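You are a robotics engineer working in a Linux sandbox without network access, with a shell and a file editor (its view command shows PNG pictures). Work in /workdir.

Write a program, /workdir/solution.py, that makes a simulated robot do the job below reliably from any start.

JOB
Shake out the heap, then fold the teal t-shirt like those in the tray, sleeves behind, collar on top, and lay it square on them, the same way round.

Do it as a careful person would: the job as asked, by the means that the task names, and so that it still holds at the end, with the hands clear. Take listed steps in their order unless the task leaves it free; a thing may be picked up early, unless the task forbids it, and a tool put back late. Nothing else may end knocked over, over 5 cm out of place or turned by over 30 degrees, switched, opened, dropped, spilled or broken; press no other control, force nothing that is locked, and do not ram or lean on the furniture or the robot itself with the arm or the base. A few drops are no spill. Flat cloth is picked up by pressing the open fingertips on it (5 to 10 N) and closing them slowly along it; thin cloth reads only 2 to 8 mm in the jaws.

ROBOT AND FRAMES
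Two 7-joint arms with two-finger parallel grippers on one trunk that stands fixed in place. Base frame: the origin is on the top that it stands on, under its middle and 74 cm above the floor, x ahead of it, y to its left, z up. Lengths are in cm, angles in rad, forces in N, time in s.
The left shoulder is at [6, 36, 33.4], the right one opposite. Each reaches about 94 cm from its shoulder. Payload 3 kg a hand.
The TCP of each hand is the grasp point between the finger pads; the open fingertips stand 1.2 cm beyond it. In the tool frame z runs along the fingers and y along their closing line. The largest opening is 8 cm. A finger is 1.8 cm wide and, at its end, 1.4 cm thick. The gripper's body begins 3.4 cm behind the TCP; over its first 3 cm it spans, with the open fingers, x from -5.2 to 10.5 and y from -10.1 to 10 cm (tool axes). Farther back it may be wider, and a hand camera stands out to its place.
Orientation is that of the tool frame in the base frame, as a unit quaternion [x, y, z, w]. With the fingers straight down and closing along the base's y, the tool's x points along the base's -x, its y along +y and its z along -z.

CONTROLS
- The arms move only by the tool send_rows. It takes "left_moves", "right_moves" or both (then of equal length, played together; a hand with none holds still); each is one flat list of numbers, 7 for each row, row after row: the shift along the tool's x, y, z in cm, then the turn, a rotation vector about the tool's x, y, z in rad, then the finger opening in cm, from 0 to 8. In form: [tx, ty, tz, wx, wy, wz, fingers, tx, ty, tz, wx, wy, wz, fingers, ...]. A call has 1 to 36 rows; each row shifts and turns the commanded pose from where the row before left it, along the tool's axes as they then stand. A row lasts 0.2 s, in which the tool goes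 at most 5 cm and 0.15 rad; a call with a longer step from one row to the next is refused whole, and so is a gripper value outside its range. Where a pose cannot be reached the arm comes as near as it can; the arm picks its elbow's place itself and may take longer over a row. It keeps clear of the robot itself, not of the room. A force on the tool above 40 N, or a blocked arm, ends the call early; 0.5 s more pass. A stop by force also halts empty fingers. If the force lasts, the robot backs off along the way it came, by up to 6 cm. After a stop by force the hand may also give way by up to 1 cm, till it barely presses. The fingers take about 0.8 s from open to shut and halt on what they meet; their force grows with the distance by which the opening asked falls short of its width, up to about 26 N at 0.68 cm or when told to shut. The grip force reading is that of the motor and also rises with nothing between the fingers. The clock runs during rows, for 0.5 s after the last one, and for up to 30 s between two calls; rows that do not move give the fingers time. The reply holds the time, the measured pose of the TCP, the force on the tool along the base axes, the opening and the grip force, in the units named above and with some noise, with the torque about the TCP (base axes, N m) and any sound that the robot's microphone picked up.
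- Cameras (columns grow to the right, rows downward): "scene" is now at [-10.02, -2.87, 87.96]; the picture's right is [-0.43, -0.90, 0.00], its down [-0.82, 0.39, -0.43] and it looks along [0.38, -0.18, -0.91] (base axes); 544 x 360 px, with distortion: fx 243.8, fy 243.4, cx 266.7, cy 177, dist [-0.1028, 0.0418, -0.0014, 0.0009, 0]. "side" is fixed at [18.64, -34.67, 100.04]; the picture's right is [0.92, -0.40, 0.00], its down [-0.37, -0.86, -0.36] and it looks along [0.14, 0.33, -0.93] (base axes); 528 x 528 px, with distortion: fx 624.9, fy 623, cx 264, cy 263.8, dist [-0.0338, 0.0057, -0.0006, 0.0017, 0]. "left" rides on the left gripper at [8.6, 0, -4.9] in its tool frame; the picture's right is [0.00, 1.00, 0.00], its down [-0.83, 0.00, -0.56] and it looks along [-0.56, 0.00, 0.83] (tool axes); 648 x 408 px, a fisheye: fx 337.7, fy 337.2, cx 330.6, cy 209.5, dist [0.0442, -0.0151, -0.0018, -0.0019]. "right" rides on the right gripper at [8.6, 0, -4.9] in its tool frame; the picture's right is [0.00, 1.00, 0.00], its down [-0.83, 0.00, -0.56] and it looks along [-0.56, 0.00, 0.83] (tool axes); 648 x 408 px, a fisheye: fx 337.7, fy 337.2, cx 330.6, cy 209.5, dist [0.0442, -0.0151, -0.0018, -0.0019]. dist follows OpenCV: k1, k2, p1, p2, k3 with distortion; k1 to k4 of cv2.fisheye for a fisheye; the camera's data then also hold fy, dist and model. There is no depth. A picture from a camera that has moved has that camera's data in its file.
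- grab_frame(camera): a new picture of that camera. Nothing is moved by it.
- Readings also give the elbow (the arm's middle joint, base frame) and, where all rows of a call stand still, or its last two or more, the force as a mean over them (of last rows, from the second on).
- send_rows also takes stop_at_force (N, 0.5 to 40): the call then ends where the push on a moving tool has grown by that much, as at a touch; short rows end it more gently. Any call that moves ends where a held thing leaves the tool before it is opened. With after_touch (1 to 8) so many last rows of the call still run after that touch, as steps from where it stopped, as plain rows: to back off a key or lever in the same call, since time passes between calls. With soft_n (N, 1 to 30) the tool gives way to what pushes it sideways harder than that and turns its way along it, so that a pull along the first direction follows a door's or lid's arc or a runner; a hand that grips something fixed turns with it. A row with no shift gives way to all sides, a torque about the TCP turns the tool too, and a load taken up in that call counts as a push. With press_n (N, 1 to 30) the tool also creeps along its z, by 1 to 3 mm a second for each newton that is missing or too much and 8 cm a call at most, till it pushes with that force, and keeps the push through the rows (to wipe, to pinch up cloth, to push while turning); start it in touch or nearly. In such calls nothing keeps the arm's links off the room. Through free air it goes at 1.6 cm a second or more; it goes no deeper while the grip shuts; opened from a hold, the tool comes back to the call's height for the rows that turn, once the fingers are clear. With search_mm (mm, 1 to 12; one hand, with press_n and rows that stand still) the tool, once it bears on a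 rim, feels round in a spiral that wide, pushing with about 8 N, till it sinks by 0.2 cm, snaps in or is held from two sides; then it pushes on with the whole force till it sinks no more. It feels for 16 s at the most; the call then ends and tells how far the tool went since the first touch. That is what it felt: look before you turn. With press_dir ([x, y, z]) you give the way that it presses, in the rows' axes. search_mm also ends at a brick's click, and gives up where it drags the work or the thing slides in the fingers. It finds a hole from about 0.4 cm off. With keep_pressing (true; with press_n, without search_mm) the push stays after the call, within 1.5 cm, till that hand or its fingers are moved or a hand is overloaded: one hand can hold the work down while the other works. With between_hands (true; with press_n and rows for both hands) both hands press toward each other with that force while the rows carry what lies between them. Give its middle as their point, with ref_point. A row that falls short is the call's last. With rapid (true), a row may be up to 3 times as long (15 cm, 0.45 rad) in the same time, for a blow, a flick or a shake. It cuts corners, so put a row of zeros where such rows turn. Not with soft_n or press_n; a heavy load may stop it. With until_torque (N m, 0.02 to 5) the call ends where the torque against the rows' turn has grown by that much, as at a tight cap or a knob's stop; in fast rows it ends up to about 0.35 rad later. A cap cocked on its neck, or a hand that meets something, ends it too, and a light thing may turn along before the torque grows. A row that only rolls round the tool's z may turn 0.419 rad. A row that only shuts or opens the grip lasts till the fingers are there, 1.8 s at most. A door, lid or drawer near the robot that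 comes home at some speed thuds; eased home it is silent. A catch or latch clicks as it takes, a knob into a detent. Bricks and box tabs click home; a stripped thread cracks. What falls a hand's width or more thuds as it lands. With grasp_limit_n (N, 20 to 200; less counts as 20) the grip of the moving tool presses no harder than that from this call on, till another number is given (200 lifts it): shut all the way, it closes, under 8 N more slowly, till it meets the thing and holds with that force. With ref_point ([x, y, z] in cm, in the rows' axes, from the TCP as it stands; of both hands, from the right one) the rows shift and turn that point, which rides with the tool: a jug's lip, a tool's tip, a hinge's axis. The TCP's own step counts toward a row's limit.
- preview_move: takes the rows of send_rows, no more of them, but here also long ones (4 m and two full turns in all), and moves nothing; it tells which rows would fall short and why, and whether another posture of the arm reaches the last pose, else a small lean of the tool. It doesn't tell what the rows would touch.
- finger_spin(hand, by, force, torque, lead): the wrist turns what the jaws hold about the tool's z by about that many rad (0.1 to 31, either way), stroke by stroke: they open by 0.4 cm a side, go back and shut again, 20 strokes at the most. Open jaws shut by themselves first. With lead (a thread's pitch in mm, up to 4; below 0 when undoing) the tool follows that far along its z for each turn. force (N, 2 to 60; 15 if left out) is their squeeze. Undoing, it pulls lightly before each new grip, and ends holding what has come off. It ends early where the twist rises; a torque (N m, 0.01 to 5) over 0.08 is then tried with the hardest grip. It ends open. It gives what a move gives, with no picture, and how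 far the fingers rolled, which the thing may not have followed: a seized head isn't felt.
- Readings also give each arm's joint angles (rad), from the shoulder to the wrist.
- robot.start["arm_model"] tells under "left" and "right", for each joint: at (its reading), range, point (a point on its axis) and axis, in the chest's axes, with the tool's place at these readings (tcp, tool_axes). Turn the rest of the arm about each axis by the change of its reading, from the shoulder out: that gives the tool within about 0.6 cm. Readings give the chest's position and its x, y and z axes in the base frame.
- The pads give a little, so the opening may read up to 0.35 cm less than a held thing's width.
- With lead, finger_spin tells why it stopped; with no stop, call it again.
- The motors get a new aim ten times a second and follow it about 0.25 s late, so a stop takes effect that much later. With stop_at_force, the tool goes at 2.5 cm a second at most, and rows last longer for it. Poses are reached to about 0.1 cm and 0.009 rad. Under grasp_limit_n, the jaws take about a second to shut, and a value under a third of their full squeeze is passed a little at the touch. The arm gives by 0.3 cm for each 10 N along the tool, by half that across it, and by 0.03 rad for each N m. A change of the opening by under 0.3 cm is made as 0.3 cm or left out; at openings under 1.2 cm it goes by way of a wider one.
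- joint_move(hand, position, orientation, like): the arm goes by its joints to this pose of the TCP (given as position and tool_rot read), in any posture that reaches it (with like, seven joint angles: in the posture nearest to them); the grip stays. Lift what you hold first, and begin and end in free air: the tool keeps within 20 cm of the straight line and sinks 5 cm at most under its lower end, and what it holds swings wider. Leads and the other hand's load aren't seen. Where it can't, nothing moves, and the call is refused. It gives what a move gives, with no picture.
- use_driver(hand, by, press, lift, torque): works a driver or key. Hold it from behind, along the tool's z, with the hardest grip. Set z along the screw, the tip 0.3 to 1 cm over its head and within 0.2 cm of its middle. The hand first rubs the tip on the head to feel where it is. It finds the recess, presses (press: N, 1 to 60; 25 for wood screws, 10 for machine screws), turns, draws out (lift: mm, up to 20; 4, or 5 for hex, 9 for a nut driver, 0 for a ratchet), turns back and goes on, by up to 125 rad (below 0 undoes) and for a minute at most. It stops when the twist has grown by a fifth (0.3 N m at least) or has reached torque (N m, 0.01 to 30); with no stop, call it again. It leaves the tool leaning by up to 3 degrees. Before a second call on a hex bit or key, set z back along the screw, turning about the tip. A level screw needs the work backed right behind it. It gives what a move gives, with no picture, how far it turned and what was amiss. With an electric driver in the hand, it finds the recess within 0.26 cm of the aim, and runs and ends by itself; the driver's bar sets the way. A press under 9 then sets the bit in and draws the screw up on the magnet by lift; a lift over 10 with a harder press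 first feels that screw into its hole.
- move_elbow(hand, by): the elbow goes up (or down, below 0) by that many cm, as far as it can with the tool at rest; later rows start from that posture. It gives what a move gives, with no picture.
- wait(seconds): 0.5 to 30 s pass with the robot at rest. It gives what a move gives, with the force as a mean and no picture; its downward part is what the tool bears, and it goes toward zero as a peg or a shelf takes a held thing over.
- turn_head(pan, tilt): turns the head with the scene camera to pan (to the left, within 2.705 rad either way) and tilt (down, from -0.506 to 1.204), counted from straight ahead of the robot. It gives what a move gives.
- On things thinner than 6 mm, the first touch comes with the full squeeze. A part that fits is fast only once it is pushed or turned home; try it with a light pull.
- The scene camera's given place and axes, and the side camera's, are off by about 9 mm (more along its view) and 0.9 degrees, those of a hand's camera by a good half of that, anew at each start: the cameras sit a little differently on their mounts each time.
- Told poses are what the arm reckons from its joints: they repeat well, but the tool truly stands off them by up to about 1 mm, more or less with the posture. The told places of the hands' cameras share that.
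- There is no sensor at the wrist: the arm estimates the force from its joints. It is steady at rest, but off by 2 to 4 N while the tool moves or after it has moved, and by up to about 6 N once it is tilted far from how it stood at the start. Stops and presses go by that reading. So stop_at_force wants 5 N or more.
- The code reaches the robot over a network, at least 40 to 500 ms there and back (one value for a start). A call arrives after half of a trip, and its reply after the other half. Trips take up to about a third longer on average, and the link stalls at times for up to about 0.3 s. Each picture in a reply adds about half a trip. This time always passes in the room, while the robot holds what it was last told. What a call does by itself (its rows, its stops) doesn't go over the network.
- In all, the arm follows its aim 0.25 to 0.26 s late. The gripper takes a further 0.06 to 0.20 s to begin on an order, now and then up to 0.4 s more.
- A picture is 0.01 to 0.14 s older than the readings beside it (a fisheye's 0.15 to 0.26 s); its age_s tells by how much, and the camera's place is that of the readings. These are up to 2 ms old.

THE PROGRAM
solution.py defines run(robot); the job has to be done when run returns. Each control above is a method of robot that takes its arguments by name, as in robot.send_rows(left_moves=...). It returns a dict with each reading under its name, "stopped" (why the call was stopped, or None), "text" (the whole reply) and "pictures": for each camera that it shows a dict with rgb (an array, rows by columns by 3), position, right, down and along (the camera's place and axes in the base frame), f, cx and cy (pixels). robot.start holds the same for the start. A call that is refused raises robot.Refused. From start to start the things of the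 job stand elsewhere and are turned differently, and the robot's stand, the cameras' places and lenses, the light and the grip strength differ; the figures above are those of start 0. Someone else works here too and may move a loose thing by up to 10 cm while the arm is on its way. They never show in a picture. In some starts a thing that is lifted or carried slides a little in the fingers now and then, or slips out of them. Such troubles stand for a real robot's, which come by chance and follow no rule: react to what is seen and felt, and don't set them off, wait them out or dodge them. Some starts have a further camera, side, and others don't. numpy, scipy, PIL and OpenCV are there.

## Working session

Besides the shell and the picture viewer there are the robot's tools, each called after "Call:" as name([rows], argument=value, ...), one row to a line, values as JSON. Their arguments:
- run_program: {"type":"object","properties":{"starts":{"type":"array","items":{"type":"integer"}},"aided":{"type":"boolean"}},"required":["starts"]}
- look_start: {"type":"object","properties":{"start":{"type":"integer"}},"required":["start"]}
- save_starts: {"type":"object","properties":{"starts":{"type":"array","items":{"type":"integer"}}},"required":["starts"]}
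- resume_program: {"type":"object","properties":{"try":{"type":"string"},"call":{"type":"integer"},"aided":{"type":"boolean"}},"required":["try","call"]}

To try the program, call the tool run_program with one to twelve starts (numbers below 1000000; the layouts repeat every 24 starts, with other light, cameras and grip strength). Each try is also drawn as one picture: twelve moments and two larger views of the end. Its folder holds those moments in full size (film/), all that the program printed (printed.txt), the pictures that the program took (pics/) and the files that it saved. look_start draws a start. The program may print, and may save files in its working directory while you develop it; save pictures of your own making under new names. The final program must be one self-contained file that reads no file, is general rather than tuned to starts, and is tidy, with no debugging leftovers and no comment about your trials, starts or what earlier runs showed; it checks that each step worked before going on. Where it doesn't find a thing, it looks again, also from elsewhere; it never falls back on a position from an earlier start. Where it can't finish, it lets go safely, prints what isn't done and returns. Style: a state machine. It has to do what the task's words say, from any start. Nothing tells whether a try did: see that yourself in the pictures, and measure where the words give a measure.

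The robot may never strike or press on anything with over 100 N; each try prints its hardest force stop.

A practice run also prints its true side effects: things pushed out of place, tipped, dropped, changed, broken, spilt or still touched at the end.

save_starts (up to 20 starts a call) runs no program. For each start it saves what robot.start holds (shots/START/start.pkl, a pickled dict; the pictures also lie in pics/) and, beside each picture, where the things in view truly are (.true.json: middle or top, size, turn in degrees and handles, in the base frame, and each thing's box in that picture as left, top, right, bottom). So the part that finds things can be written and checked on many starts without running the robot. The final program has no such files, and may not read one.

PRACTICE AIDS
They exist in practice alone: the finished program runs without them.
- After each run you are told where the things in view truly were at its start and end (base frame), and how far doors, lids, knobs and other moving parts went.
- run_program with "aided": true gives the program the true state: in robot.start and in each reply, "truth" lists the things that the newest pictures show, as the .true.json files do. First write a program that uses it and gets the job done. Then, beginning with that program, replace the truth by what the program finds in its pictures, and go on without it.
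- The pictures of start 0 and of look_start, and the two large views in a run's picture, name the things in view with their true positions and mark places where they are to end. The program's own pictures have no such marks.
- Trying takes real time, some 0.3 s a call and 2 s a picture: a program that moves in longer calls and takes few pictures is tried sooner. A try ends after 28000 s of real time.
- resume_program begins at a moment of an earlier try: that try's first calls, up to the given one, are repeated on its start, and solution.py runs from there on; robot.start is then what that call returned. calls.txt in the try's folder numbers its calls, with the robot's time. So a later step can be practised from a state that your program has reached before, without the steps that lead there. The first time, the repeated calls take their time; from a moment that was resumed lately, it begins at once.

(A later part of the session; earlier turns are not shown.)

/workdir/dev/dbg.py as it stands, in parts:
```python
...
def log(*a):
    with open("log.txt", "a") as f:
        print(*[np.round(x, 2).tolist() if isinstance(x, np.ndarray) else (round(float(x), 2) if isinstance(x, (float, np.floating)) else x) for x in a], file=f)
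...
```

```bash
cd /workdir; cat tmp/lg.py; cat > tmp/sm.py <<'EOF'
import sys,re
run=int(sys.argv[1])
for s in sys.argv[2:]:
    print('=====',s)
    for l in open(f'/workdir/runs/{run:03d}_start{s}/log.txt'):
        l=l.strip()
        if l.startswith('[STATE'): print('\n'+l.split(']')[0][7:],l.split()[2],end=' | ')
        elif l.startswith(('TRUTH','[up','[laid','[landed','[stacked','calibrate','tail')): continue
        elif l.startswith('[pinched'): print('gaps',re.findall(r'gap=(\S+)',l),end=' ')
        else: print(l[:260],end='; ')
    print()
EOF
python3 tmp/sm.py 35 12 15 20
```

```text
import sys,re,glob
run=int(sys.argv[1])
for s in sys.argv[2:]:
    print('==',s)
    out=[]
    for l in open(f'/workdir/runs/{run:03d}_start{s}/log.txt'):
        l=l.strip()
        if l.startswith('[STATE'):
            m=re.match(r'\[STATE (\w+)\] t=(\S+)',l)
            if m.group(1) not in('inspect','lay_out','take_end'): out.append(f'\n {m.group(2)} {m.group(1)}')
        elif l.startswith('[pinched'): out.append('gap'+'/'.join(re.findall(r'gap=(\S+)',l)))
        elif l.startswith('[up') or l.startswith('[taut'):
            y=[float(x) for x in re.findall(r'[LR] \[[^,]+, ([^,]+),',l)]; out.append(f'{l[1:3]}{y[0]-y[1]:.1f}')
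        elif l.startswith('inspect'): out.append('| '+re.sub(r'(\d\.\d)\d(?=[,\]])',r'\1',l[8:]).replace(' cut False',''))
        elif l.startswith('SHORT') and 'as was asked' not in l: out.append('!!'+l[6:150])
        elif l.startswith('SETBACK'): out.append('!!'+l[8:60])
        elif l.startswith('no route'): out.append('noroute')
        elif l.split(' ')[0] in('measure','check','side','fix','half','route'): out.append('| '+l)
    print(' '.join(out))
===== 12

survey t=0.0 | unsettled [0.02, 0.11, -0.04]; unsettled [-0.01, 0.03, 0.04]; pile [47.81, 41.45] 12.4 [17.38, 21.44] 359.88 [2.82, 0.58]; pile [48.03, 41.59] 11.92 [17.53, 21.62] 366.56 [2.85, 0.54]; lane -2.0; 
shake_out t=46.3 | gaps ['0.38', '8.0'] 
hang t=55.4 | 
take_end t=67.1 | unsettled [-0.05, 0.05, -0.01]; gaps ['0.38', '0.35'] 
open_out t=78.2 | 
inspect t=92.6 | inspect area 1013.8 cut False hem [42.79, -18.75] 102.71 1.05 motif 0.0 edge 67.6; 
take_corners t=99.9 | gaps ['0.42', '0.35'] 
lay_out t=111.7 | 
inspect t=127.9 | inspect area 1023.64 cut False hem [37.22, -2.23] -1.87 0.37 motif 0.0 edge 67.8; tips [[24.77, 21.05], [25.03, 22.33]]; 
draw_flat t=135.2 | gaps ['0.38', '0.22'] 
inspect t=155.0 | inspect area 1217.36 cut False hem [22.68, -2.86] 0.9 0.46 motif 0.0 edge 67.6; tips [[23.61, 31.58], [24.7, 22.69]]; 
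take_sleeves t=163.1 | gaps ['0.42', '0.38'] 
lay_out t=175.2 | 
inspect t=190.8 | inspect area 1019.16 cut False hem [37.39, -1.75] -2.6 0.38 motif 0.0 edge 67.8; tips [[24.98, 20.3], [25.14, 22.51]]; 
draw_flat t=197.8 | gaps ['0.35', '0.51'] 
inspect t=217.8 | inspect area 1239.44 cut False hem [22.77, -2.28] -2.38 0.42 motif 0.0 edge 67.6; tips [[24.64, 29.27], [24.16, 25.63]]; 
take_sleeves t=226.0 | gaps ['0.42', '0.38'] 
lay_out t=237.2 | 
inspect t=252.5 | inspect area 1008.48 cut False hem [37.38, -1.99] -1.48 0.39 motif 0.0 edge 67.6; tips [[25.09, 20.54], [25.13, 21.9]]; 
draw_flat t=259.6 | gaps ['0.38', '0.22'] 
inspect t=279.2 | inspect area 1367.6 cut False hem [22.45, -1.8] -2.75 0.45 motif 0.0 edge 67.6; tips [[25.19, 30.14], [24.11, 30.54]]; neck 0.57 39.47 0.51; 
take_sleeves t=287.1 | gaps ['0.61', '0.58'] 
lay_out t=298.3 | 
inspect t=313.7 | inspect area 954.4 cut False hem [37.72, -3.17] -0.02 0.43 motif 0.0 edge 67.6; tips [[25.46, 20.82], [24.38, 20.68]]; 
draw_flat t=320.8 | gaps ['0.48', '0.35'] 
inspect t=340.6 | inspect area 1397.96 cut False hem [22.41, -2.98] 0.4 0.42 motif 0.0 edge 67.6; tips [[24.43, 31.67], [25.03, 30.99]]; neck -0.45 40.05 0.55; 
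fold_left t=348.5 | side 1 [23.29, 30.39]; gaps ['0.16', '0.35'] 
fold_right t=368.3 | half [-1.01, 0.61] -0.07 0.37 10.37; side -1 [23.07, 30.72]; gaps ['0.26', '0.26'] 
fold_hem t=394.1 | unsettled [0.0, 0.05, 0.07]; measure [20.99, -3.81] 0.04 width 18.15 length 43.77 out 0.6; gaps ['0.38', '0.86'] 
stack t=423.5 | pile [48.01, 41.58] 11.94 [17.52, 21.61] 365.76 [2.9, 0.46]; measure [42.66, -3.08] 0.01 width 19.19 length 22.41 out 0.55; gaps ['0.74', '0.7'] SHORT stopped in row 17 (left hand): the arm was blocked (upper arm on something outside); the commanded pose is now the measured one [] [([33.98, 44.79, 29.96, -1.37, -0.28, -0.05], [-5.69, 60.61, 51.4], [-2.269, 1.117, 2.162, 2.618, -0.684, 1.672, -0.937]), ; SETBACK stopped in row 17 (left hand): the arm was blocked (upper arm on something outside); the commanded pose is now the measured one; 
withdraw t=456.7 | 
===== 15

survey t=0.0 | unsettled [0.0, -0.01, 0.08]; pile [50.19, 35.64] 9.23 [17.66, 21.67] 370.04 [2.76, 0.37]; unsettled [0.01, 0.01, -0.05]; pile [50.67, 36.33] 9.29 [17.62, 21.69] 369.24 [2.78, 0.36]; lane -5.91; unsettled [-0.11, 0.05, -0.01]; 
shake_out t=43.9 | refused left [23.67, -24.44, 14.2, -1.37, 0.0, -0.0] it found no way there; nothing moved; gaps ['0.32', '8.0'] 
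hang t=52.2 | SHORT None ['left hand out of reach, approached as far as the arm can: row 3 (row 3: the arm would meet the other arm; short by 4.5 cm and 0.07 rad)']; SETBACK a pose was out of reach; 
recover t=55.0 | SHORT None ['left hand out of reach, approached as far as the arm can: row 1 (row 1: the arm would meet the other arm; short by 4.1 cm and 0.0 rad)']; SHORT None ['left hand out of reach, approached as far as the arm can: row 1 (row 1: the arm would meet the other arm; short by 3.7 cm and 0.0 rad)']; SETBACK a pose was out of reach; 
recover t=58.6 | 
inspect t=58.6 | unsettled [0.01, 0.08, -0.05]; inspect area 374.68 cut False hem [37.62, -27.2] -128.75 2.42 motif 0.04 edge 68.0; 
shake_out t=62.6 | gaps ['0.81', '8.0'] 
hang t=72.0 | 
take_end t=83.5 | unsettled [-0.04, 0.05, 0.0]; 
shake_out t=92.7 | gaps ['0.32', '8.0'] 
hang t=101.0 | 
take_end t=112.8 | unsettled [-0.02, 0.05, 0.0]; gaps ['0.32', '0.32'] 
open_out t=123.9 | 
inspect t=137.9 | inspect area 979.72 cut False hem [45.66, -19.75] 102.6 1.07 motif 0.0 edge 68.0; 
take_corners t=145.4 | gaps ['0.35', '0.32'] 
lay_out t=157.2 | 
inspect t=173.2 | inspect area 911.36 cut False hem [40.24, 0.62] -9.36 0.59 motif 0.0 edge 68.0; tips [[23.22, 16.73], [25.8, 21.91]]; 
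draw_flat t=180.5 | gaps ['0.43', '0.23'] 
inspect t=200.2 | inspect area 1298.08 cut False hem [23.45, -1.85] 1.83 0.34 motif 0.0 edge 68.0; tips [[24.17, 32.27], [24.87, 24.81]]; 
take_sleeves t=208.9 | gaps ['0.29', '0.38'] 
lay_out t=220.2 | 
inspect t=235.5 | inspect area 992.84 cut False hem [37.24, -8.3] 1.19 0.4 motif 0.0 edge 68.0; tips [[25.89, 23.14], [24.88, 21.07]]; 
draw_flat t=242.7 | gaps ['0.0', '0.23'] SETBACK the pinch caught no cloth; 
recover t=253.7 | 
inspect t=259.6 | inspect area 999.4 cut False hem [36.62, -8.24] 0.79 0.37 motif 0.0 edge 68.0; tips [[25.57, 23.58], [24.83, 20.61]]; 
draw_flat t=266.6 | gaps ['0.0', '0.55'] SETBACK the pinch caught no cloth; 
recover t=277.6 | 
inspect t=283.7 | inspect area 995.32 cut False hem [36.41, -8.26] 0.69 0.39 motif 0.0 edge 68.0; tips [[25.44, 23.73], [24.8, 20.22]]; 
draw_flat t=290.7 | gaps ['0.0', '0.23'] SETBACK the pinch caught no cloth; 
recover t=301.6 | 
inspect t=307.7 | inspect area 1000.2 cut False hem [35.84, -8.43] 0.96 0.39 motif 0.0 edge 68.0; tips [[25.23, 24.32], [24.97, 19.98]]; 
shake_out t=314.5 | gaps ['0.0', '4.03'] SETBACK the pinch caught no cloth; 
recover t=323.3 | 
inspect t=326.9 | inspect area 1000.76 cut False hem [35.51, -8.31] -0.03 0.29 motif 0.0 edge 68.0; tips [[25.56, 23.74], [24.66, 20.63]]; 
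shake_out t=331.7 | gaps ['0.35', '4.03'] 
hang t=339.6 | 
take_end t=351.7 | unsettled [-0.01, 0.05, -0.01]; 
shake_out t=360.9 | gaps ['0.29', '4.03'] 
hang t=367.9 | 
take_end t=379.2 | gaps ['0.29', '0.35'] 
open_out t=390.1 | 
inspect t=404.3 | inspect area 580.4 cut False hem [45.04, -10.01] -164.45 1.37 motif 0.0 edge 68.0; 
take_corners t=411.5 | gaps ['0.81', '0.32'] 
lay_out t=423.0 | 
inspect t=438.9 | inspect area 684.08 cut False hem [63.67, -6.53] -177.92 0.9 motif 0.0 edge 68.0; 
take_corners t=446.1 | gaps ['0.29', '0.35'] 
withdraw t=457.1 | 
===== 20

survey t=0.0 | pile [38.55, 40.43] 5.78 [17.68, 21.78] 371.2 [2.81, 0.19]; unsettled [0.0, 0.05, 0.01]; pile [38.79, 40.64] 5.77 [17.64, 21.71] 369.36 [2.8, 0.19]; lane -2.0; unsettled [-0.08, -0.1, 0.04]; 
shake_out t=47.0 | gaps ['0.62', '7.99'] 
hang t=55.8 | 
take_end t=67.7 | gaps ['0.43', '0.35'] 
open_out t=80.3 | SHORT stopped in row 1 (right hand): the force on the tool passed its limit at 40 N (the readings are from after the stop); the commanded pose is now the measured one []; SETBACK stopped in row 1 (right hand): the force on the tool passed its limit at 40 N (the readings are from after the stop); the commanded pose is now the measured one; 
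recover t=81.2 | 
inspect t=96.1 | inspect area 523.0 cut False hem [35.75, -5.7] -15.99 1.32 motif 0.0 edge 58.0; 
shake_out t=100.9 | gaps ['0.46', '3.97'] 
hang t=109.4 | 
take_end t=121.1 | unsettled [-0.01, 0.05, -0.01]; gaps ['0.46', '0.62'] 
open_out t=132.3 | 
inspect t=146.4 | inspect area 834.28 cut False hem [39.11, 18.37] -118.08 1.76 motif 0.0 edge 58.0; 
take_corners t=154.1 | gaps ['0.3', '0.73'] 
lay_out t=166.5 | 
inspect t=183.1 | inspect area 803.52 cut False hem [59.57, 1.2] -178.22 1.6 motif 0.0 edge 59.8; 
take_corners t=190.4 | gaps ['0.27', '0.32'] 
lay_out t=201.8 | 
inspect t=217.6 | unsettled [-0.03, -0.01, 0.08]; unsettled [0.0, -0.01, -0.07]; 
check t=241.5 | check [-8.57, -10.28] [8.48, 10.35] 328.12 20.04 print -0.01 0.02 -0.17 overhang -0.25; SETBACK the shirt is neither on the table nor on the pile; 
recover t=249.6 | 
inspect t=249.6 | unsettled [-0.08, 0.07, 0.0]; 
check t=269.9 | check [-8.57, -10.39] [8.5, 10.31] 328.64 20.08 print 0.02 0.01 -0.26 overhang -0.25; SETBACK the shirt is neither on the table nor on the pile; 
recover t=277.9 | 
inspect t=277.9 | 
check t=298.1 | check [-8.55, -10.28] [8.56, 10.33] 328.52 19.92 print 0.05 0.01 -0.26 overhang -0.26; SETBACK the shirt is neither on the table nor on the pile; 
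recover t=306.3 | 
inspect t=306.3 | 
check t=326.6 | check [-8.55, -10.4] [8.52, 10.29] 328.36 20.0 print 0.03 0.0 -0.22 overhang -0.27; SETBACK the shirt is neither on the table nor on the pile; 
recover t=334.7 | 
inspect t=334.7 | unsettled [-0.02, 0.05, -0.01]; 
check t=354.7 | check [-8.59, -10.28] [8.48, 10.29] 328.28 19.76 print -0.02 -0.01 -0.13 overhang -0.23; SETBACK the shirt is neither on the table nor on the pile; 
recover t=362.9 | 
inspect t=362.9 | unsettled [-0.03, -0.05, 0.02]; 
check t=382.9 | unsettled [-0.01, 0.05, 0.01]; unsettled [0.06, 0.04, 0.0]; check [-8.57, -10.39] [8.48, 10.29] 328.12 20.04 print 0.0 -0.0 -0.19 overhang -0.25; SETBACK the shirt is neither on the table nor on the pile; 
recover t=391.2 | 
inspect t=391.2 | unsettled [-0.04, -0.01, 0.03]; 
check t=411.4 | check [-8.57, -10.39] [8.48, 10.29] 328.16 19.84 print -0.02 -0.03 -0.12 overhang -0.25; SETBACK the shirt is neither on the table nor on the pile; 
recover t=419.7 | 
inspect t=419.7 | 
check t=439.9 | check [-8.57, -10.41] [8.48, 10.29] 328.44 20.16 print -0.0 0.01 -0.19 overhang -0.25; SETBACK the shirt is neither on the table nor on the pile; 
recover t=448.2 | 
inspect t=448.2 | unsettled [-0.02, -0.05, 0.02]; unsettled [0.02, 0.05, -0.03]; unsettled [0.04, 0.02, -0.04]; 
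withdraw t=468.4 | 
```

```bash
cd /workdir && sed -i "s/'calibrate','tail'/'calibrate','tail','unsettled'/" tmp/sm.py && python3 tmp/sm.py 35 19 7 0 21 | cut -c1-330
```

```text
===== 19

survey t=0.0 | pile [50.28, 33.8] 4.26 [18.16, 22.23] 388.96 [2.91, 0.12]; pile [50.28, 33.93] 4.3 [18.0, 22.09] 382.96 [2.91, 0.1]; lane -7.41; 
shake_out t=40.1 | gaps ['0.68', '8.0'] 
hang t=48.1 | 
take_end t=59.3 | gaps ['0.43', '0.78'] 
open_out t=69.6 | 
inspect t=84.0 | inspect area 967.32 cut False hem [52.54, -13.36] 170.65 0.54 motif 0.0 edge 68.4; 
take_sleeves t=91.6 | gaps ['0.5', '0.74'] 
lay_out t=102.4 | 
inspect t=118.6 | inspect area 914.84 cut False hem [42.34, -11.89] 6.34 0.61 motif 0.0 edge 68.2; tips [[26.51, 19.91], [21.55, 16.4]]; 
draw_flat t=126.1 | gaps ['0.19', '0.4'] 
inspect t=145.4 | inspect area 1416.08 cut False hem [23.48, -10.26] -1.26 0.35 motif 0.0 edge 68.2; tips [[25.59, 30.0], [23.01, 31.12]]; neck 1.39 40.53 0.48; 
fold_left t=152.0 | side 1 [23.04, 29.86]; gaps ['0.4', '0.34'] 
fold_right t=170.4 | half [-0.59, 0.32] -0.86 0.47 10.18; side -1 [21.95, 30.11]; refused left [24.85, -24.34, 14.2, -0.0, 0.0, -0.0] it found no way there; nothing moved; gaps ['0.43', '0.28'] 
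fold_hem t=195.3 | measure [22.21, -10.46] 0.0 width 19.02 length 43.85 out 0.44; strained right [24.44, -17.96, 2.6, 1.58, 0.0, -0.05] 2.24; SETBACK no place to pinch is within reach; 
recover t=202.0 | 
fold_hem t=202.0 | measure [22.2, -10.45] 0.0 width 19.02 length 43.79 out 0.45; strained right [24.84, -17.95, 2.6, 1.58, 0.0, -0.05] 1.98; SETBACK no place to pinch is within reach; 
recover t=204.3 | 
fold_hem t=204.3 | measure [22.21, -10.44] 0.0 width 19.0 length 43.79 out 0.48; strained right [25.24, -17.93, 2.6, 1.57, 0.0, -0.05] 1.72; SETBACK no place to pinch is within reach; 
recover t=205.8 | 
fold_hem t=205.8 | measure [22.2, -10.44] 0.0 width 19.0 length 43.79 out 0.48; strained right [25.63, -17.92, 2.6, 1.57, 0.0, -0.05] 1.47; SETBACK no place to pinch is within reach; 
recover t=207.2 | 
inspect t=207.2 | inspect area 814.92 cut False hem [49.45, -19.95] 90.7 1.6 motif 0.0 edge 68.2; 
shake_out t=209.7 | gaps ['0.68', '2.98'] 
hang t=217.4 | 
take_end t=228.7 | gaps ['0.62', '0.5'] 
open_out t=240.1 | 
inspect t=253.3 | inspect area 746.64 cut False hem [28.48, -5.14] -3.61 1.67 motif 0.0 edge 68.2; 
take_corners t=260.4 | gaps ['0.22', '0.28'] 
lay_out t=271.2 | 
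inspect t=286.5 | inspect area 560.48 cut False hem [66.91, -1.14] -165.89 1.05 motif 0.0 edge 68.0; 
take_corners t=293.1 | gaps ['0.43', '0.5'] 
lay_out t=303.1 | 
inspect t=317.9 | inspect area 596.28 cut False hem [66.48, -5.09] -177.04 1.32 motif 6.08 edge 68.0; 
take_corners t=324.7 | gaps ['0.53', '0.56'] 
lay_out t=334.2 | 
inspect t=348.6 | inspect area 834.6 cut False hem [65.9, -2.76] 178.89 1.52 motif 0.0 edge 68.0; 
take_corners t=355.4 | gaps ['0.53', '0.43'] 
lay_out t=366.3 | 
inspect t=382.2 | inspect area 854.68 cut False hem [66.76, -4.14] -175.87 1.73 motif 0.0 edge 68.0; 
shake_out t=389.0 | gaps ['0.4', '3.47'] 
hang t=396.3 | 
take_end t=407.4 | gaps ['0.37', '0.43'] 
open_out t=417.6 | 
inspect t=431.8 | inspect area 802.4 cut False hem [47.38, -15.81] 151.88 1.18 motif 0.0 edge 68.2; 
take_corners t=439.2 | gaps ['0.56', '0.47'] 
lay_out t=449.5 | 
withdraw t=465.8 | 
===== 7

survey t=0.0 | pile [47.84, 33.93] 19.09 [17.81, 21.84] 375.48 [2.78, 0.89]; pile [47.43, 33.83] 19.15 [18.0, 22.06] 383.64 [2.81, 0.89]; lane -9.92; 
shake_out t=40.6 | gaps ['0.41', '7.99'] 
hang t=49.4 | 
take_end t=60.4 | gaps ['0.4', '0.47'] 
open_out t=72.5 | 
inspect t=86.2 | inspect area 967.56 cut False hem [44.39, -26.77] 102.86 0.99 motif 0.0 edge 68.2; 
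take_corners t=92.9 | gaps ['0.65', '0.38'] 
lay_out t=103.8 | 
inspect t=119.0 | inspect area 1062.72 cut False hem [37.84, -8.99] -2.94 0.44 motif 0.0 edge 68.2; tips [[24.8, 20.68], [25.56, 24.08]]; 
draw_flat t=125.8 | gaps ['0.49', '0.32'] 
inspect t=143.5 | inspect area 1468.76 cut False hem [22.54, -9.5] -4.2 0.54 motif 0.0 edge 68.0; tips [[25.28, 30.76], [24.09, 33.17]]; neck 1.15 41.7 0.49; 
fold_left t=150.3 | side 1 [22.92, 30.45]; gaps ['0.31', '0.65'] 
fold_right t=168.2 | half [-0.27, 0.25] -1.18 0.54 10.23; side -1 [22.66, 31.74]; refused left [23.31, -23.75, 14.2, -0.07, 0.0, -0.0] it found no way there; nothing moved; gaps ['0.5', '0.29'] 
fold_hem t=192.5 | measure [21.58, -10.24] -0.03 width 19.16 length 44.4 out 0.3; strained right [23.53, -17.88, 2.6, 1.54, -0.0, -0.05] 2.71; SETBACK no place to pinch is within reach; 
recover t=199.3 | 
fold_hem t=199.3 | measure [21.59, -10.27] -0.03 width 19.15 length 44.37 out 0.28; strained right [23.95, -17.92, 2.6, 1.54, -0.0, -0.05] 2.49; SETBACK no place to pinch is within reach; 
recover t=201.6 | 
fold_hem t=201.6 | measure [21.58, -10.27] -0.03 width 19.15 length 44.29 out 0.29; strained right [24.35, -17.93, 2.6, 1.54, -0.0, -0.05] 2.25; SETBACK no place to pinch is within reach; 
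recover t=203.1 | 
fold_hem t=203.1 | measure [21.58, -10.26] -0.03 width 19.15 length 44.35 out 0.29; strained right [24.74, -17.94, 2.6, 1.54, -0.0, -0.05] 2.02; SETBACK no place to pinch is within reach; 
recover t=204.5 | 
inspect t=204.5 | inspect area 834.16 cut False hem [49.68, -1.54] -93.06 1.65 motif 0.0 edge 68.0; 
shake_out t=206.8 | gaps ['0.38', '2.99'] 
hang t=213.8 | 
take_end t=224.9 | gaps ['0.38', '0.34'] 
open_out t=235.2 | 
inspect t=248.6 | inspect area 792.68 cut False hem [41.89, -24.85] 114.36 1.06 motif 0.0 edge 68.0; 
take_corners t=255.2 | gaps ['0.25', '0.34'] 
lay_out t=265.9 | 
inspect t=280.9 | inspect area 1018.8 cut False hem [55.09, 11.88] -97.94 1.47 motif 0.0 edge 68.2; 
take_corners t=287.6 | gaps ['0.74', '0.41'] 
lay_out t=298.2 | 
inspect t=312.9 | inspect area 791.04 cut False hem [67.43, -7.41] -177.02 0.94 motif 6.64 edge 68.0; 
take_corners t=319.6 | SHORT stopped in row 7 (left hand): the force on the tool passed its limit at 40 N (the readings are from after the stop); the commanded pose is now the measured one []; SETBACK the pinch was stopped; 
recover t=329.6 | 
inspect t=333.8 | inspect area 788.56 cut False hem [67.28, -7.86] -178.52 0.96 motif 6.88 edge 68.0; 
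take_corners t=341.2 | gaps ['0.34', '0.41'] 
lay_out t=352.2 | 
inspect t=366.9 | inspect area 992.16 cut False hem [38.69, -7.25] -6.53 0.48 motif 0.0 edge 67.8; tips [[23.58, 22.66], [21.91, 25.83]]; 
draw_flat t=373.8 | gaps ['0.49', '0.43'] 
inspect t=392.6 | inspect area 1076.52 cut False hem [22.55, -9.03] -0.46 0.47 motif 0.0 edge 68.0; tips [[24.2, 30.4], [22.51, 24.95]]; 
take_sleeves t=400.1 | gaps ['0.79', '0.67'] 
lay_out t=411.1 | 
inspect t=426.2 | inspect area 935.12 cut False hem [38.88, -13.83] 4.24 0.51 motif 0.0 edge 68.0; tips [[25.22, 20.06], [22.58, 20.63]]; 
draw_flat t=432.9 | gaps ['0.47', '0.58'] 
withdraw t=450.0 | 
===== 0

survey t=0.0 | pile [41.46, 39.09] -12.92 [17.16, 20.73] 342.08 [2.45, -0.47]; pile [41.01, 39.66] -12.75 [17.7, 21.72] 370.88 [2.77, -0.67]; lane -3.15; 
shake_out t=41.6 | gaps ['0.59', '7.99'] 
hang t=50.6 | 
take_end t=63.4 | gaps ['0.4', '0.33'] 
open_out t=74.9 | 
inspect t=90.3 | inspect area 974.12 cut False hem [45.29, -18.84] 101.59 0.98 motif 0.0 edge 63.0; 
take_corners t=97.8 | SHORT stopped in row 9 (left hand): the force on the tool passed its limit at 40 N (the readings are from after the stop); the commanded pose is now the measured one []; SETBACK the pinch was stopped; 
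recover t=110.2 | 
inspect t=115.0 | inspect area 975.56 cut False hem [45.57, -19.01] 102.89 1.0 motif 0.0 edge 63.0; 
take_corners t=123.6 | gaps ['0.49', '0.33'] 
lay_out t=137.5 | 
inspect t=154.1 | inspect area 953.88 cut False hem [36.0, -0.91] -5.02 0.34 motif 0.0 edge 63.6; tips [[24.34, 18.96], [25.44, 23.81]]; 
draw_flat t=161.4 | gaps ['0.49', '0.43'] 
inspect t=181.7 | inspect area 1413.04 cut False hem [20.91, -1.84] -0.06 0.49 motif 0.0 edge 63.0; tips [[24.97, 31.28], [24.1, 31.2]]; neck 0.77 40.71 0.48; 
fold_left t=189.8 | side 1 [22.87, 30.75]; SHORT stopped in row 4 (left hand): the force on the tool passed its limit at 40 N (the readings are from after the stop); the commanded pose is now the measured one []; SETBACK stopped in row 4 (left hand): the force on the tool passed its limit at 40 N (the readings are from after the
recover t=200.0 | 
inspect t=201.7 | inspect area 1414.48 cut False hem [20.82, -2.07] 1.01 0.44 motif 0.0 edge 63.0; tips [[24.82, 31.63], [24.44, 30.87]]; neck 0.22 40.83 0.48; 
fold_left t=210.1 | side 1 [22.75, 30.77]; SHORT stopped in row 4 (left hand): the force on the tool passed its limit at 40 N (the readings are from after the stop); the commanded pose is now the measured one []; SETBACK stopped in row 4 (left hand): the force on the tool passed its limit at 40 N (the readings are from after the
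recover t=220.3 | 
inspect t=221.8 | inspect area 1418.32 cut False hem [20.8, -2.0] 0.83 0.45 motif 0.0 edge 63.0; tips [[24.67, 31.71], [24.5, 30.91]]; neck 0.28 40.9 0.47; 
fold_left t=230.3 | side 1 [22.15, 30.88]; SHORT stopped in row 4 (left hand): the force on the tool passed its limit at 40 N (the readings are from after the stop); the commanded pose is now the measured one []; SETBACK stopped in row 4 (left hand): the force on the tool passed its limit at 40 N (the readings are from after the
recover t=240.3 | 
inspect t=241.8 | inspect area 1415.48 cut False hem [20.77, -2.04] 0.82 0.43 motif 0.0 edge 62.8; tips [[24.72, 31.74], [24.34, 31.05]]; neck 0.31 40.85 0.47; 
fold_left t=250.2 | side 1 [21.78, 30.92]; gaps ['0.49', '0.49'] 
fold_right t=270.3 | half [-0.57, 0.58] -0.67 0.38 8.97; side -1 [22.82, 30.5]; gaps ['0.49', '0.53'] 
fold_hem t=297.2 | measure [19.94, -2.79] 0.02 width 17.33 length 43.31 out 0.26; gaps ['0.76', '0.63'] 
stack t=327.1 | pile [40.89, 39.76] -12.84 [17.69, 21.68] 371.08 [2.82, -0.7]; measure [41.99, -2.26] 0.02 width 17.92 length 21.86 out 0.45; gaps ['0.82', '0.86'] 
check t=367.4 | check [-9.67, -11.06] [10.5, 12.14] 402.32 21.52 print 0.84 -1.02 3.91 overhang 1.66; 
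withdraw t=384.4 | 
===== 21

survey t=0.0 | pile [42.43, 39.08] -7.17 [17.67, 21.42] 364.48 [2.68, -0.32]; pile [42.1, 39.39] -6.39 [17.71, 21.72] 370.36 [2.88, -0.39]; lane -2.33; 
shake_out t=41.4 | gaps ['0.62', '8.0'] 
hang t=50.5 | 
take_end t=62.9 | SHORT stopped in row 11 (right hand): the force on the tool passed its limit at 40 N (the readings are from after the stop); the commanded pose is now the measured one []; gaps ['0.62', '0.72'] 
open_out t=93.1 | 
inspect t=109.2 | inspect area 1006.44 cut False hem [53.63, -2.66] -175.17 1.66 motif 0.0 edge 63.0; 
take_corners t=117.8 | gaps ['0.35', '0.34'] 
lay_out t=130.5 | 
inspect t=147.5 | inspect area 1005.68 cut False hem [34.56, -1.69] -4.12 0.4 motif 0.0 edge 63.8; tips [[24.42, 20.87], [24.81, 24.79]]; 
draw_flat t=155.7 | gaps ['0.21', '0.27'] 
inspect t=176.6 | inspect area 1440.6 cut False hem [21.81, -3.06] 0.61 0.36 motif 0.0 edge 63.0; tips [[25.28, 30.94], [24.14, 32.19]]; neck 0.92 40.95 0.41; 
fold_left t=185.5 | side 1 [23.08, 30.5]; gaps ['0.52', '0.33'] 
fold_right t=206.1 | half [-0.69, 0.85] -1.83 0.4 10.17; side -1 [22.62, 31.38]; gaps ['0.66', '0.36'] 
fold_hem t=233.1 | measure [20.74, -2.96] 0.02 width 18.34 length 43.34 out 0.19; gaps ['0.81', '0.64'] 
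stack t=263.8 | pile [42.12, 39.38] -6.36 [17.71, 21.73] 371.08 [2.9, -0.41]; measure [42.41, -2.29] 0.01 width 18.75 length 21.92 out 0.18; gaps ['0.83', '0.74'] 
check t=304.9 | check [-10.93, -10.43] [9.47, 12.34] 414.8 22.84 print -0.8 -0.62 3.58 overhang 2.08; 
withdraw t=322.2 | 
```

```bash
cd /workdir && python3 tmp/sm.py 35 13 23 1 3 5 | cut -c1-260 | grep -v "^hang\|^open_out\|^lay_out\|^take_end\|^shake_out\|^withdraw\|^$"
```

```text
===== 13
survey t=0.0 | pile [46.46, 40.27] 3.21 [18.04, 21.95] 382.4 [2.86, 0.22]; pile [45.93, 39.99] 3.46 [18.06, 22.21] 387.48 [3.01, 0.12]; lane -2.0; 
inspect t=81.5 | inspect area 1059.08 cut False hem [56.21, 2.34] -167.76 1.7 motif 0.0 edge 63.4; 
take_corners t=88.7 | gaps ['0.42', '0.34'] 
inspect t=115.8 | inspect area 1032.96 cut False hem [34.82, -1.61] -3.4 0.48 motif 0.0 edge 64.4; tips [[24.66, 21.37], [25.2, 25.55]]; 
draw_flat t=122.9 | gaps ['0.46', '0.43'] 
inspect t=141.8 | inspect area 1511.0 cut False hem [21.0, -2.26] -0.72 0.53 motif 0.0 edge 63.4; tips [[25.59, 32.0], [24.62, 33.29]]; neck 1.14 42.21 0.4; 
fold_left t=149.5 | side 1 [23.22, 31.68]; gaps ['0.24', '0.27'] 
fold_right t=168.3 | refused right [44.0, -48.0, 28.0, 0.6, 0.0, 0.0] it found no way there; nothing moved; half [0.31, -0.45] -1.18 0.5 11.14; side -1 [22.23, 32.11]; gaps ['0.62', '0.25'] 
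fold_hem t=196.0 | measure [20.47, -3.42] 0.03 width 20.2 length 44.22 out 0.41; gaps ['0.57', '0.78'] 
stack t=223.4 | pile [45.98, 39.98] 3.26 [18.05, 22.21] 388.0 [3.02, 0.11]; measure [41.87, -2.12] 0.01 width 21.01 length 22.08 out 0.14; gaps ['0.85', '0.78'] 
check t=259.7 | check [-11.09, -10.65] [10.72, 12.53] 451.0 22.2 print 0.34 -0.81 4.19 overhang 2.07; 
===== 23
survey t=0.0 | pile [42.78, 39.39] 14.23 [17.47, 21.15] 357.68 [2.7, 0.77]; pile [43.02, 40.1] 14.07 [17.6, 21.69] 368.28 [2.79, 0.66]; lane -2.91; 
inspect t=74.3 | inspect area 1018.88 cut False hem [45.57, -18.66] 106.26 1.04 motif 0.0 edge 63.0; 
take_corners t=81.3 | gaps ['0.42', '0.45'] 
inspect t=108.6 | inspect area 962.64 cut False hem [35.89, -1.5] -5.4 0.34 motif 0.0 edge 63.6; tips [[24.4, 20.13], [25.19, 23.49]]; 
draw_flat t=115.0 | gaps ['0.32', '0.32'] 
inspect t=132.7 | inspect area 1422.44 cut False hem [20.35, -2.94] -0.08 0.45 motif 0.0 edge 63.0; tips [[24.86, 31.31], [24.1, 31.65]]; neck 0.87 41.01 0.51; 
fold_left t=140.0 | side 1 [22.69, 30.83]; gaps ['0.53', '0.45'] 
fold_right t=157.6 | half [-0.39, 0.56] -1.14 0.4 9.19; side -1 [22.58, 31.1]; gaps ['0.35', '0.35'] 
fold_hem t=180.9 | measure [19.6, -3.54] 0.02 width 18.22 length 43.59 out 0.19; gaps ['0.63', '0.66'] 
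stack t=206.9 | pile [43.0, 40.12] 13.95 [17.59, 21.64] 367.68 [2.9, 0.62]; measure [42.2, -2.86] 0.0 width 18.79 length 21.38 out 0.35; gaps ['0.88', '0.8'] 
check t=243.0 | check [-10.24, -10.32] [9.22, 13.45] 407.92 19.32 print 0.12 0.63 3.56 overhang 2.63; 
===== 1
survey t=0.0 | pile [44.82, 38.93] 14.43 [17.54, 21.48] 363.44 [2.74, 0.7]; pile [44.52, 39.15] 14.55 [17.66, 21.66] 369.84 [2.81, 0.61]; lane -3.94; 
inspect t=74.7 | inspect area 1042.84 cut False hem [44.4, -19.85] 102.91 1.03 motif 0.0 edge 63.0; 
take_corners t=81.3 | gaps ['0.36', '0.36'] 
inspect t=108.4 | inspect area 979.08 cut False hem [35.4, -3.39] -2.3 0.4 motif 0.0 edge 63.8; tips [[24.71, 21.54], [24.79, 22.98]]; 
draw_flat t=115.0 | gaps ['0.21', '0.0'] SETBACK the pinch caught no cloth; 
recover t=125.6 | 
inspect t=130.9 | inspect area 979.28 cut False hem [35.37, -3.51] -1.66 0.42 motif 0.0 edge 63.6; tips [[24.68, 21.76], [24.53, 22.77]]; 
draw_flat t=137.7 | gaps ['0.52', '0.29'] 
inspect t=154.9 | inspect area 1423.88 cut False hem [20.91, -3.48] -2.79 0.45 motif 0.0 edge 62.8; tips [[25.58, 29.17], [23.19, 32.49]]; neck 2.06 40.42 0.41; 
fold_left t=161.9 | side 1 [22.56, 29.44]; gaps ['0.26', '0.26'] 
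fold_right t=179.7 | half [-0.95, 0.14] -0.44 0.36 10.01; side -1 [22.47, 31.4]; gaps ['0.26', '0.26'] 
fold_hem t=203.2 | measure [19.78, -4.28] 0.02 width 18.41 length 43.3 out 0.28; gaps ['0.7', '0.73'] 
stack t=229.4 | pile [44.52, 39.13] 14.49 [17.65, 21.69] 369.48 [2.79, 0.61]; measure [41.22, -3.36] 0.0 width 19.11 length 21.96 out 0.33; gaps ['0.81', '0.83'] 
check t=264.7 | check [-9.8, -10.34] [9.8, 13.19] 414.0 22.44 print 0.25 1.61 3.54 overhang 2.35; 
===== 3
survey t=0.0 | pile [43.03, 38.4] -12.35 [17.3, 20.98] 350.2 [2.62, -0.56]; pile [42.62, 38.41] -12.15 [17.71, 21.67] 370.68 [2.86, -0.67]; lane -4.3; 
inspect t=86.3 | inspect area 1029.2 cut False hem [43.37, -20.89] 101.78 1.03 motif 0.0 edge 62.8; 
take_corners t=94.4 | gaps ['0.47', '0.39'] 
inspect t=123.2 | inspect area 953.44 cut False hem [35.72, -4.6] -2.23 0.36 motif 0.0 edge 63.6; tips [[25.13, 20.93], [24.57, 22.74]]; 
draw_flat t=130.4 | gaps ['0.52', '0.39'] 
inspect t=150.0 | inspect area 1439.6 cut False hem [20.98, -5.03] 0.52 0.48 motif 0.0 edge 62.8; tips [[25.01, 31.21], [23.87, 31.93]]; neck 1.05 41.14 0.39; 
fold_left t=158.3 | side 1 [22.71, 30.83]; gaps ['0.29', '0.29'] 
fold_right t=178.1 | half [-0.49, 0.4] -1.09 0.36 9.54; side -1 [22.36, 30.69]; gaps ['0.26', '0.26'] 
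fold_hem t=204.0 | measure [20.13, -6.03] 0.05 width 18.16 length 43.54 out 0.38; gaps ['0.52', '0.88'] 
stack t=233.3 | pile [42.62, 38.44] -12.22 [17.69, 21.66] 370.04 [2.86, -0.67]; measure [42.27, -4.92] 0.07 width 18.74 length 21.61 out 0.25; gaps ['0.78', '0.7'] 
check t=272.6 | check [-10.13, -10.54] [9.73, 12.24] 407.68 22.84 print 0.51 -0.52 3.44 overhang 1.4; 
===== 5
survey t=0.0 | pile [41.58, 39.5] 3.37 [17.11, 20.72] 341.16 [2.63, 0.18]; pile [41.21, 39.7] 3.99 [17.69, 21.72] 370.36 [2.85, 0.1]; lane -2.0; 
inspect t=87.4 | inspect area 1087.08 cut False hem [45.76, -17.94] 105.76 1.21 motif 0.0 edge 62.8; 
take_corners t=95.2 | gaps ['0.35', '0.31'] 
inspect t=126.0 | inspect area 994.88 cut False hem [34.84, -2.05] -3.21 0.37 motif 0.0 edge 63.6; tips [[24.83, 21.2], [24.86, 24.24]]; 
draw_flat t=133.3 | gaps ['0.35', '0.35'] 
inspect t=153.4 | inspect area 1432.16 cut False hem [21.28, -2.58] -2.24 0.46 motif 0.0 edge 62.8; tips [[25.22, 30.24], [23.91, 32.58]]; neck 1.2 40.73 0.4; 
fold_left t=161.9 | side 1 [22.82, 29.97]; gaps ['0.31', '0.35'] 
fold_right t=182.0 | half [-1.15, 0.43] -1.6 0.47 10.08; side -1 [22.43, 31.75]; gaps ['0.2', '0.27'] 
fold_hem t=208.4 | measure [20.09, -2.75] -0.03 width 18.38 length 43.75 out 0.63; gaps ['0.35', '0.51'] 
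stack t=238.4 | pile [41.25, 39.71] 3.82 [17.67, 21.73] 370.68 [2.85, 0.1]; measure [41.64, -3.78] -0.02 width 18.78 length 22.2 out 0.21; gaps ['0.78', '0.86'] 
check t=279.2 | check [-10.09, -10.54] [10.34, 12.38] 410.84 20.24 print -0.11 -0.3 3.3 overhang 1.52; 
```

```bash
cd /workdir && for s in 12 13 15 19 20 21 23 0 1 3 5 7; do echo -n "$s: "; grep -h "^tail" runs/035_start$s/log.txt | python3 -c "
import sys,re,json,math
for l in sys.stdin:
    e=json.loads(re.findall(r'\[[^\]]*\]',l)[0]); print(e, round(math.hypot(e[0]-44,e[1]-16),1),end=' | ')
print()"; done; cat tmp/insp.py; cd tmp; python3 insp.py 35 19 7 n=10
```

```text
12: [45.81, -30.75] 46.8 | 
13: [38.38, -27.55] 43.9 | 
15: [40.3, -13.39] 29.6 | [45.41, -25.84] 41.9 | [37.41, -12.18] 28.9 | [48.44, -23.24] 39.5 | 
19: [52.16, -25.18] 42.0 | [44.03, -19.55] 35.6 | [44.09, -29.94] 45.9 | 
20: [35.78, -30.18] 46.9 | [47.43, -22.27] 38.4 | 
21: [36.78, -30.72] 47.3 | [39.78, -27.7] 43.9 | 
23: [38.21, -26.58] 43.0 | 
0: [38.27, -25.17] 41.6 | 
1: [37.51, -28.74] 45.2 | 
3: [42.68, -30.77] 46.8 | 
5: [37.13, -28.36] 44.9 | 
7: [37.08, -25.71] 42.3 | [49.19, -16.49] 32.9 | 
import sys,re
from stage import *
# insp.py RUN starts... : top views taken from high up, one row per start
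run=int(sys.argv[1]); starts=[a for a in sys.argv[2:] if '=' not in a]; opt=dict(a.split('=') for a in sys.argv[2:] if '=' in a)
n=int(opt.get('n',6)); res=float(opt.get('res',4.0)); skip=int(opt.get('skip',0))
rows=[]
for s in starts:
    ims=[]
    for f in pics(run,s,'left'):
        c=load(f)
        if c['position'][2]>50 and c['position'][0]>39 and c['position'][1]<10 and int(f.split('/')[-1][:3])>38:
            ims.append(tile(f,f"{s}:{f.split('/')[-1][:3]}",res,(12,70,-36,30)))
    ims=ims[skip:skip+n]
    while len(ims)<n: ims.append(np.zeros((int(58*res),int(66*res),3),np.uint8))
    rows+=ims
sheet(rows,int(opt.get('c',n)))
```

View /workdir/tmp/o.png

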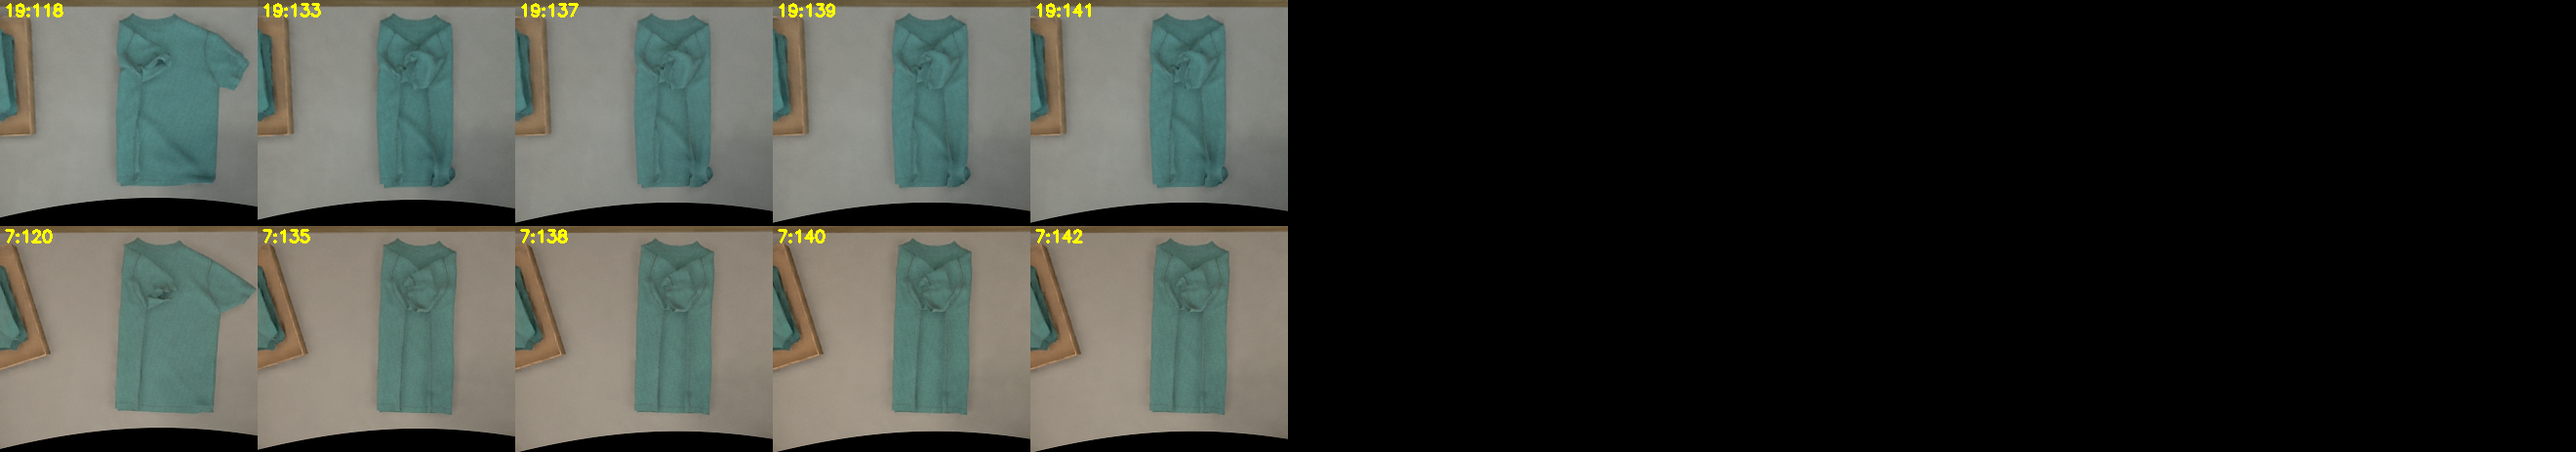

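```bash
cd /workdir/tmp && sed -i "s/c\['position'\]\[2\]>50 and c\['position'\]\[0\]>39 and/c['position'][2]>58.5 and/" insp.py && python3 insp.py 35 19 7 15 20 n=12 c=6 res=4.2
```

```text
(no output)
```

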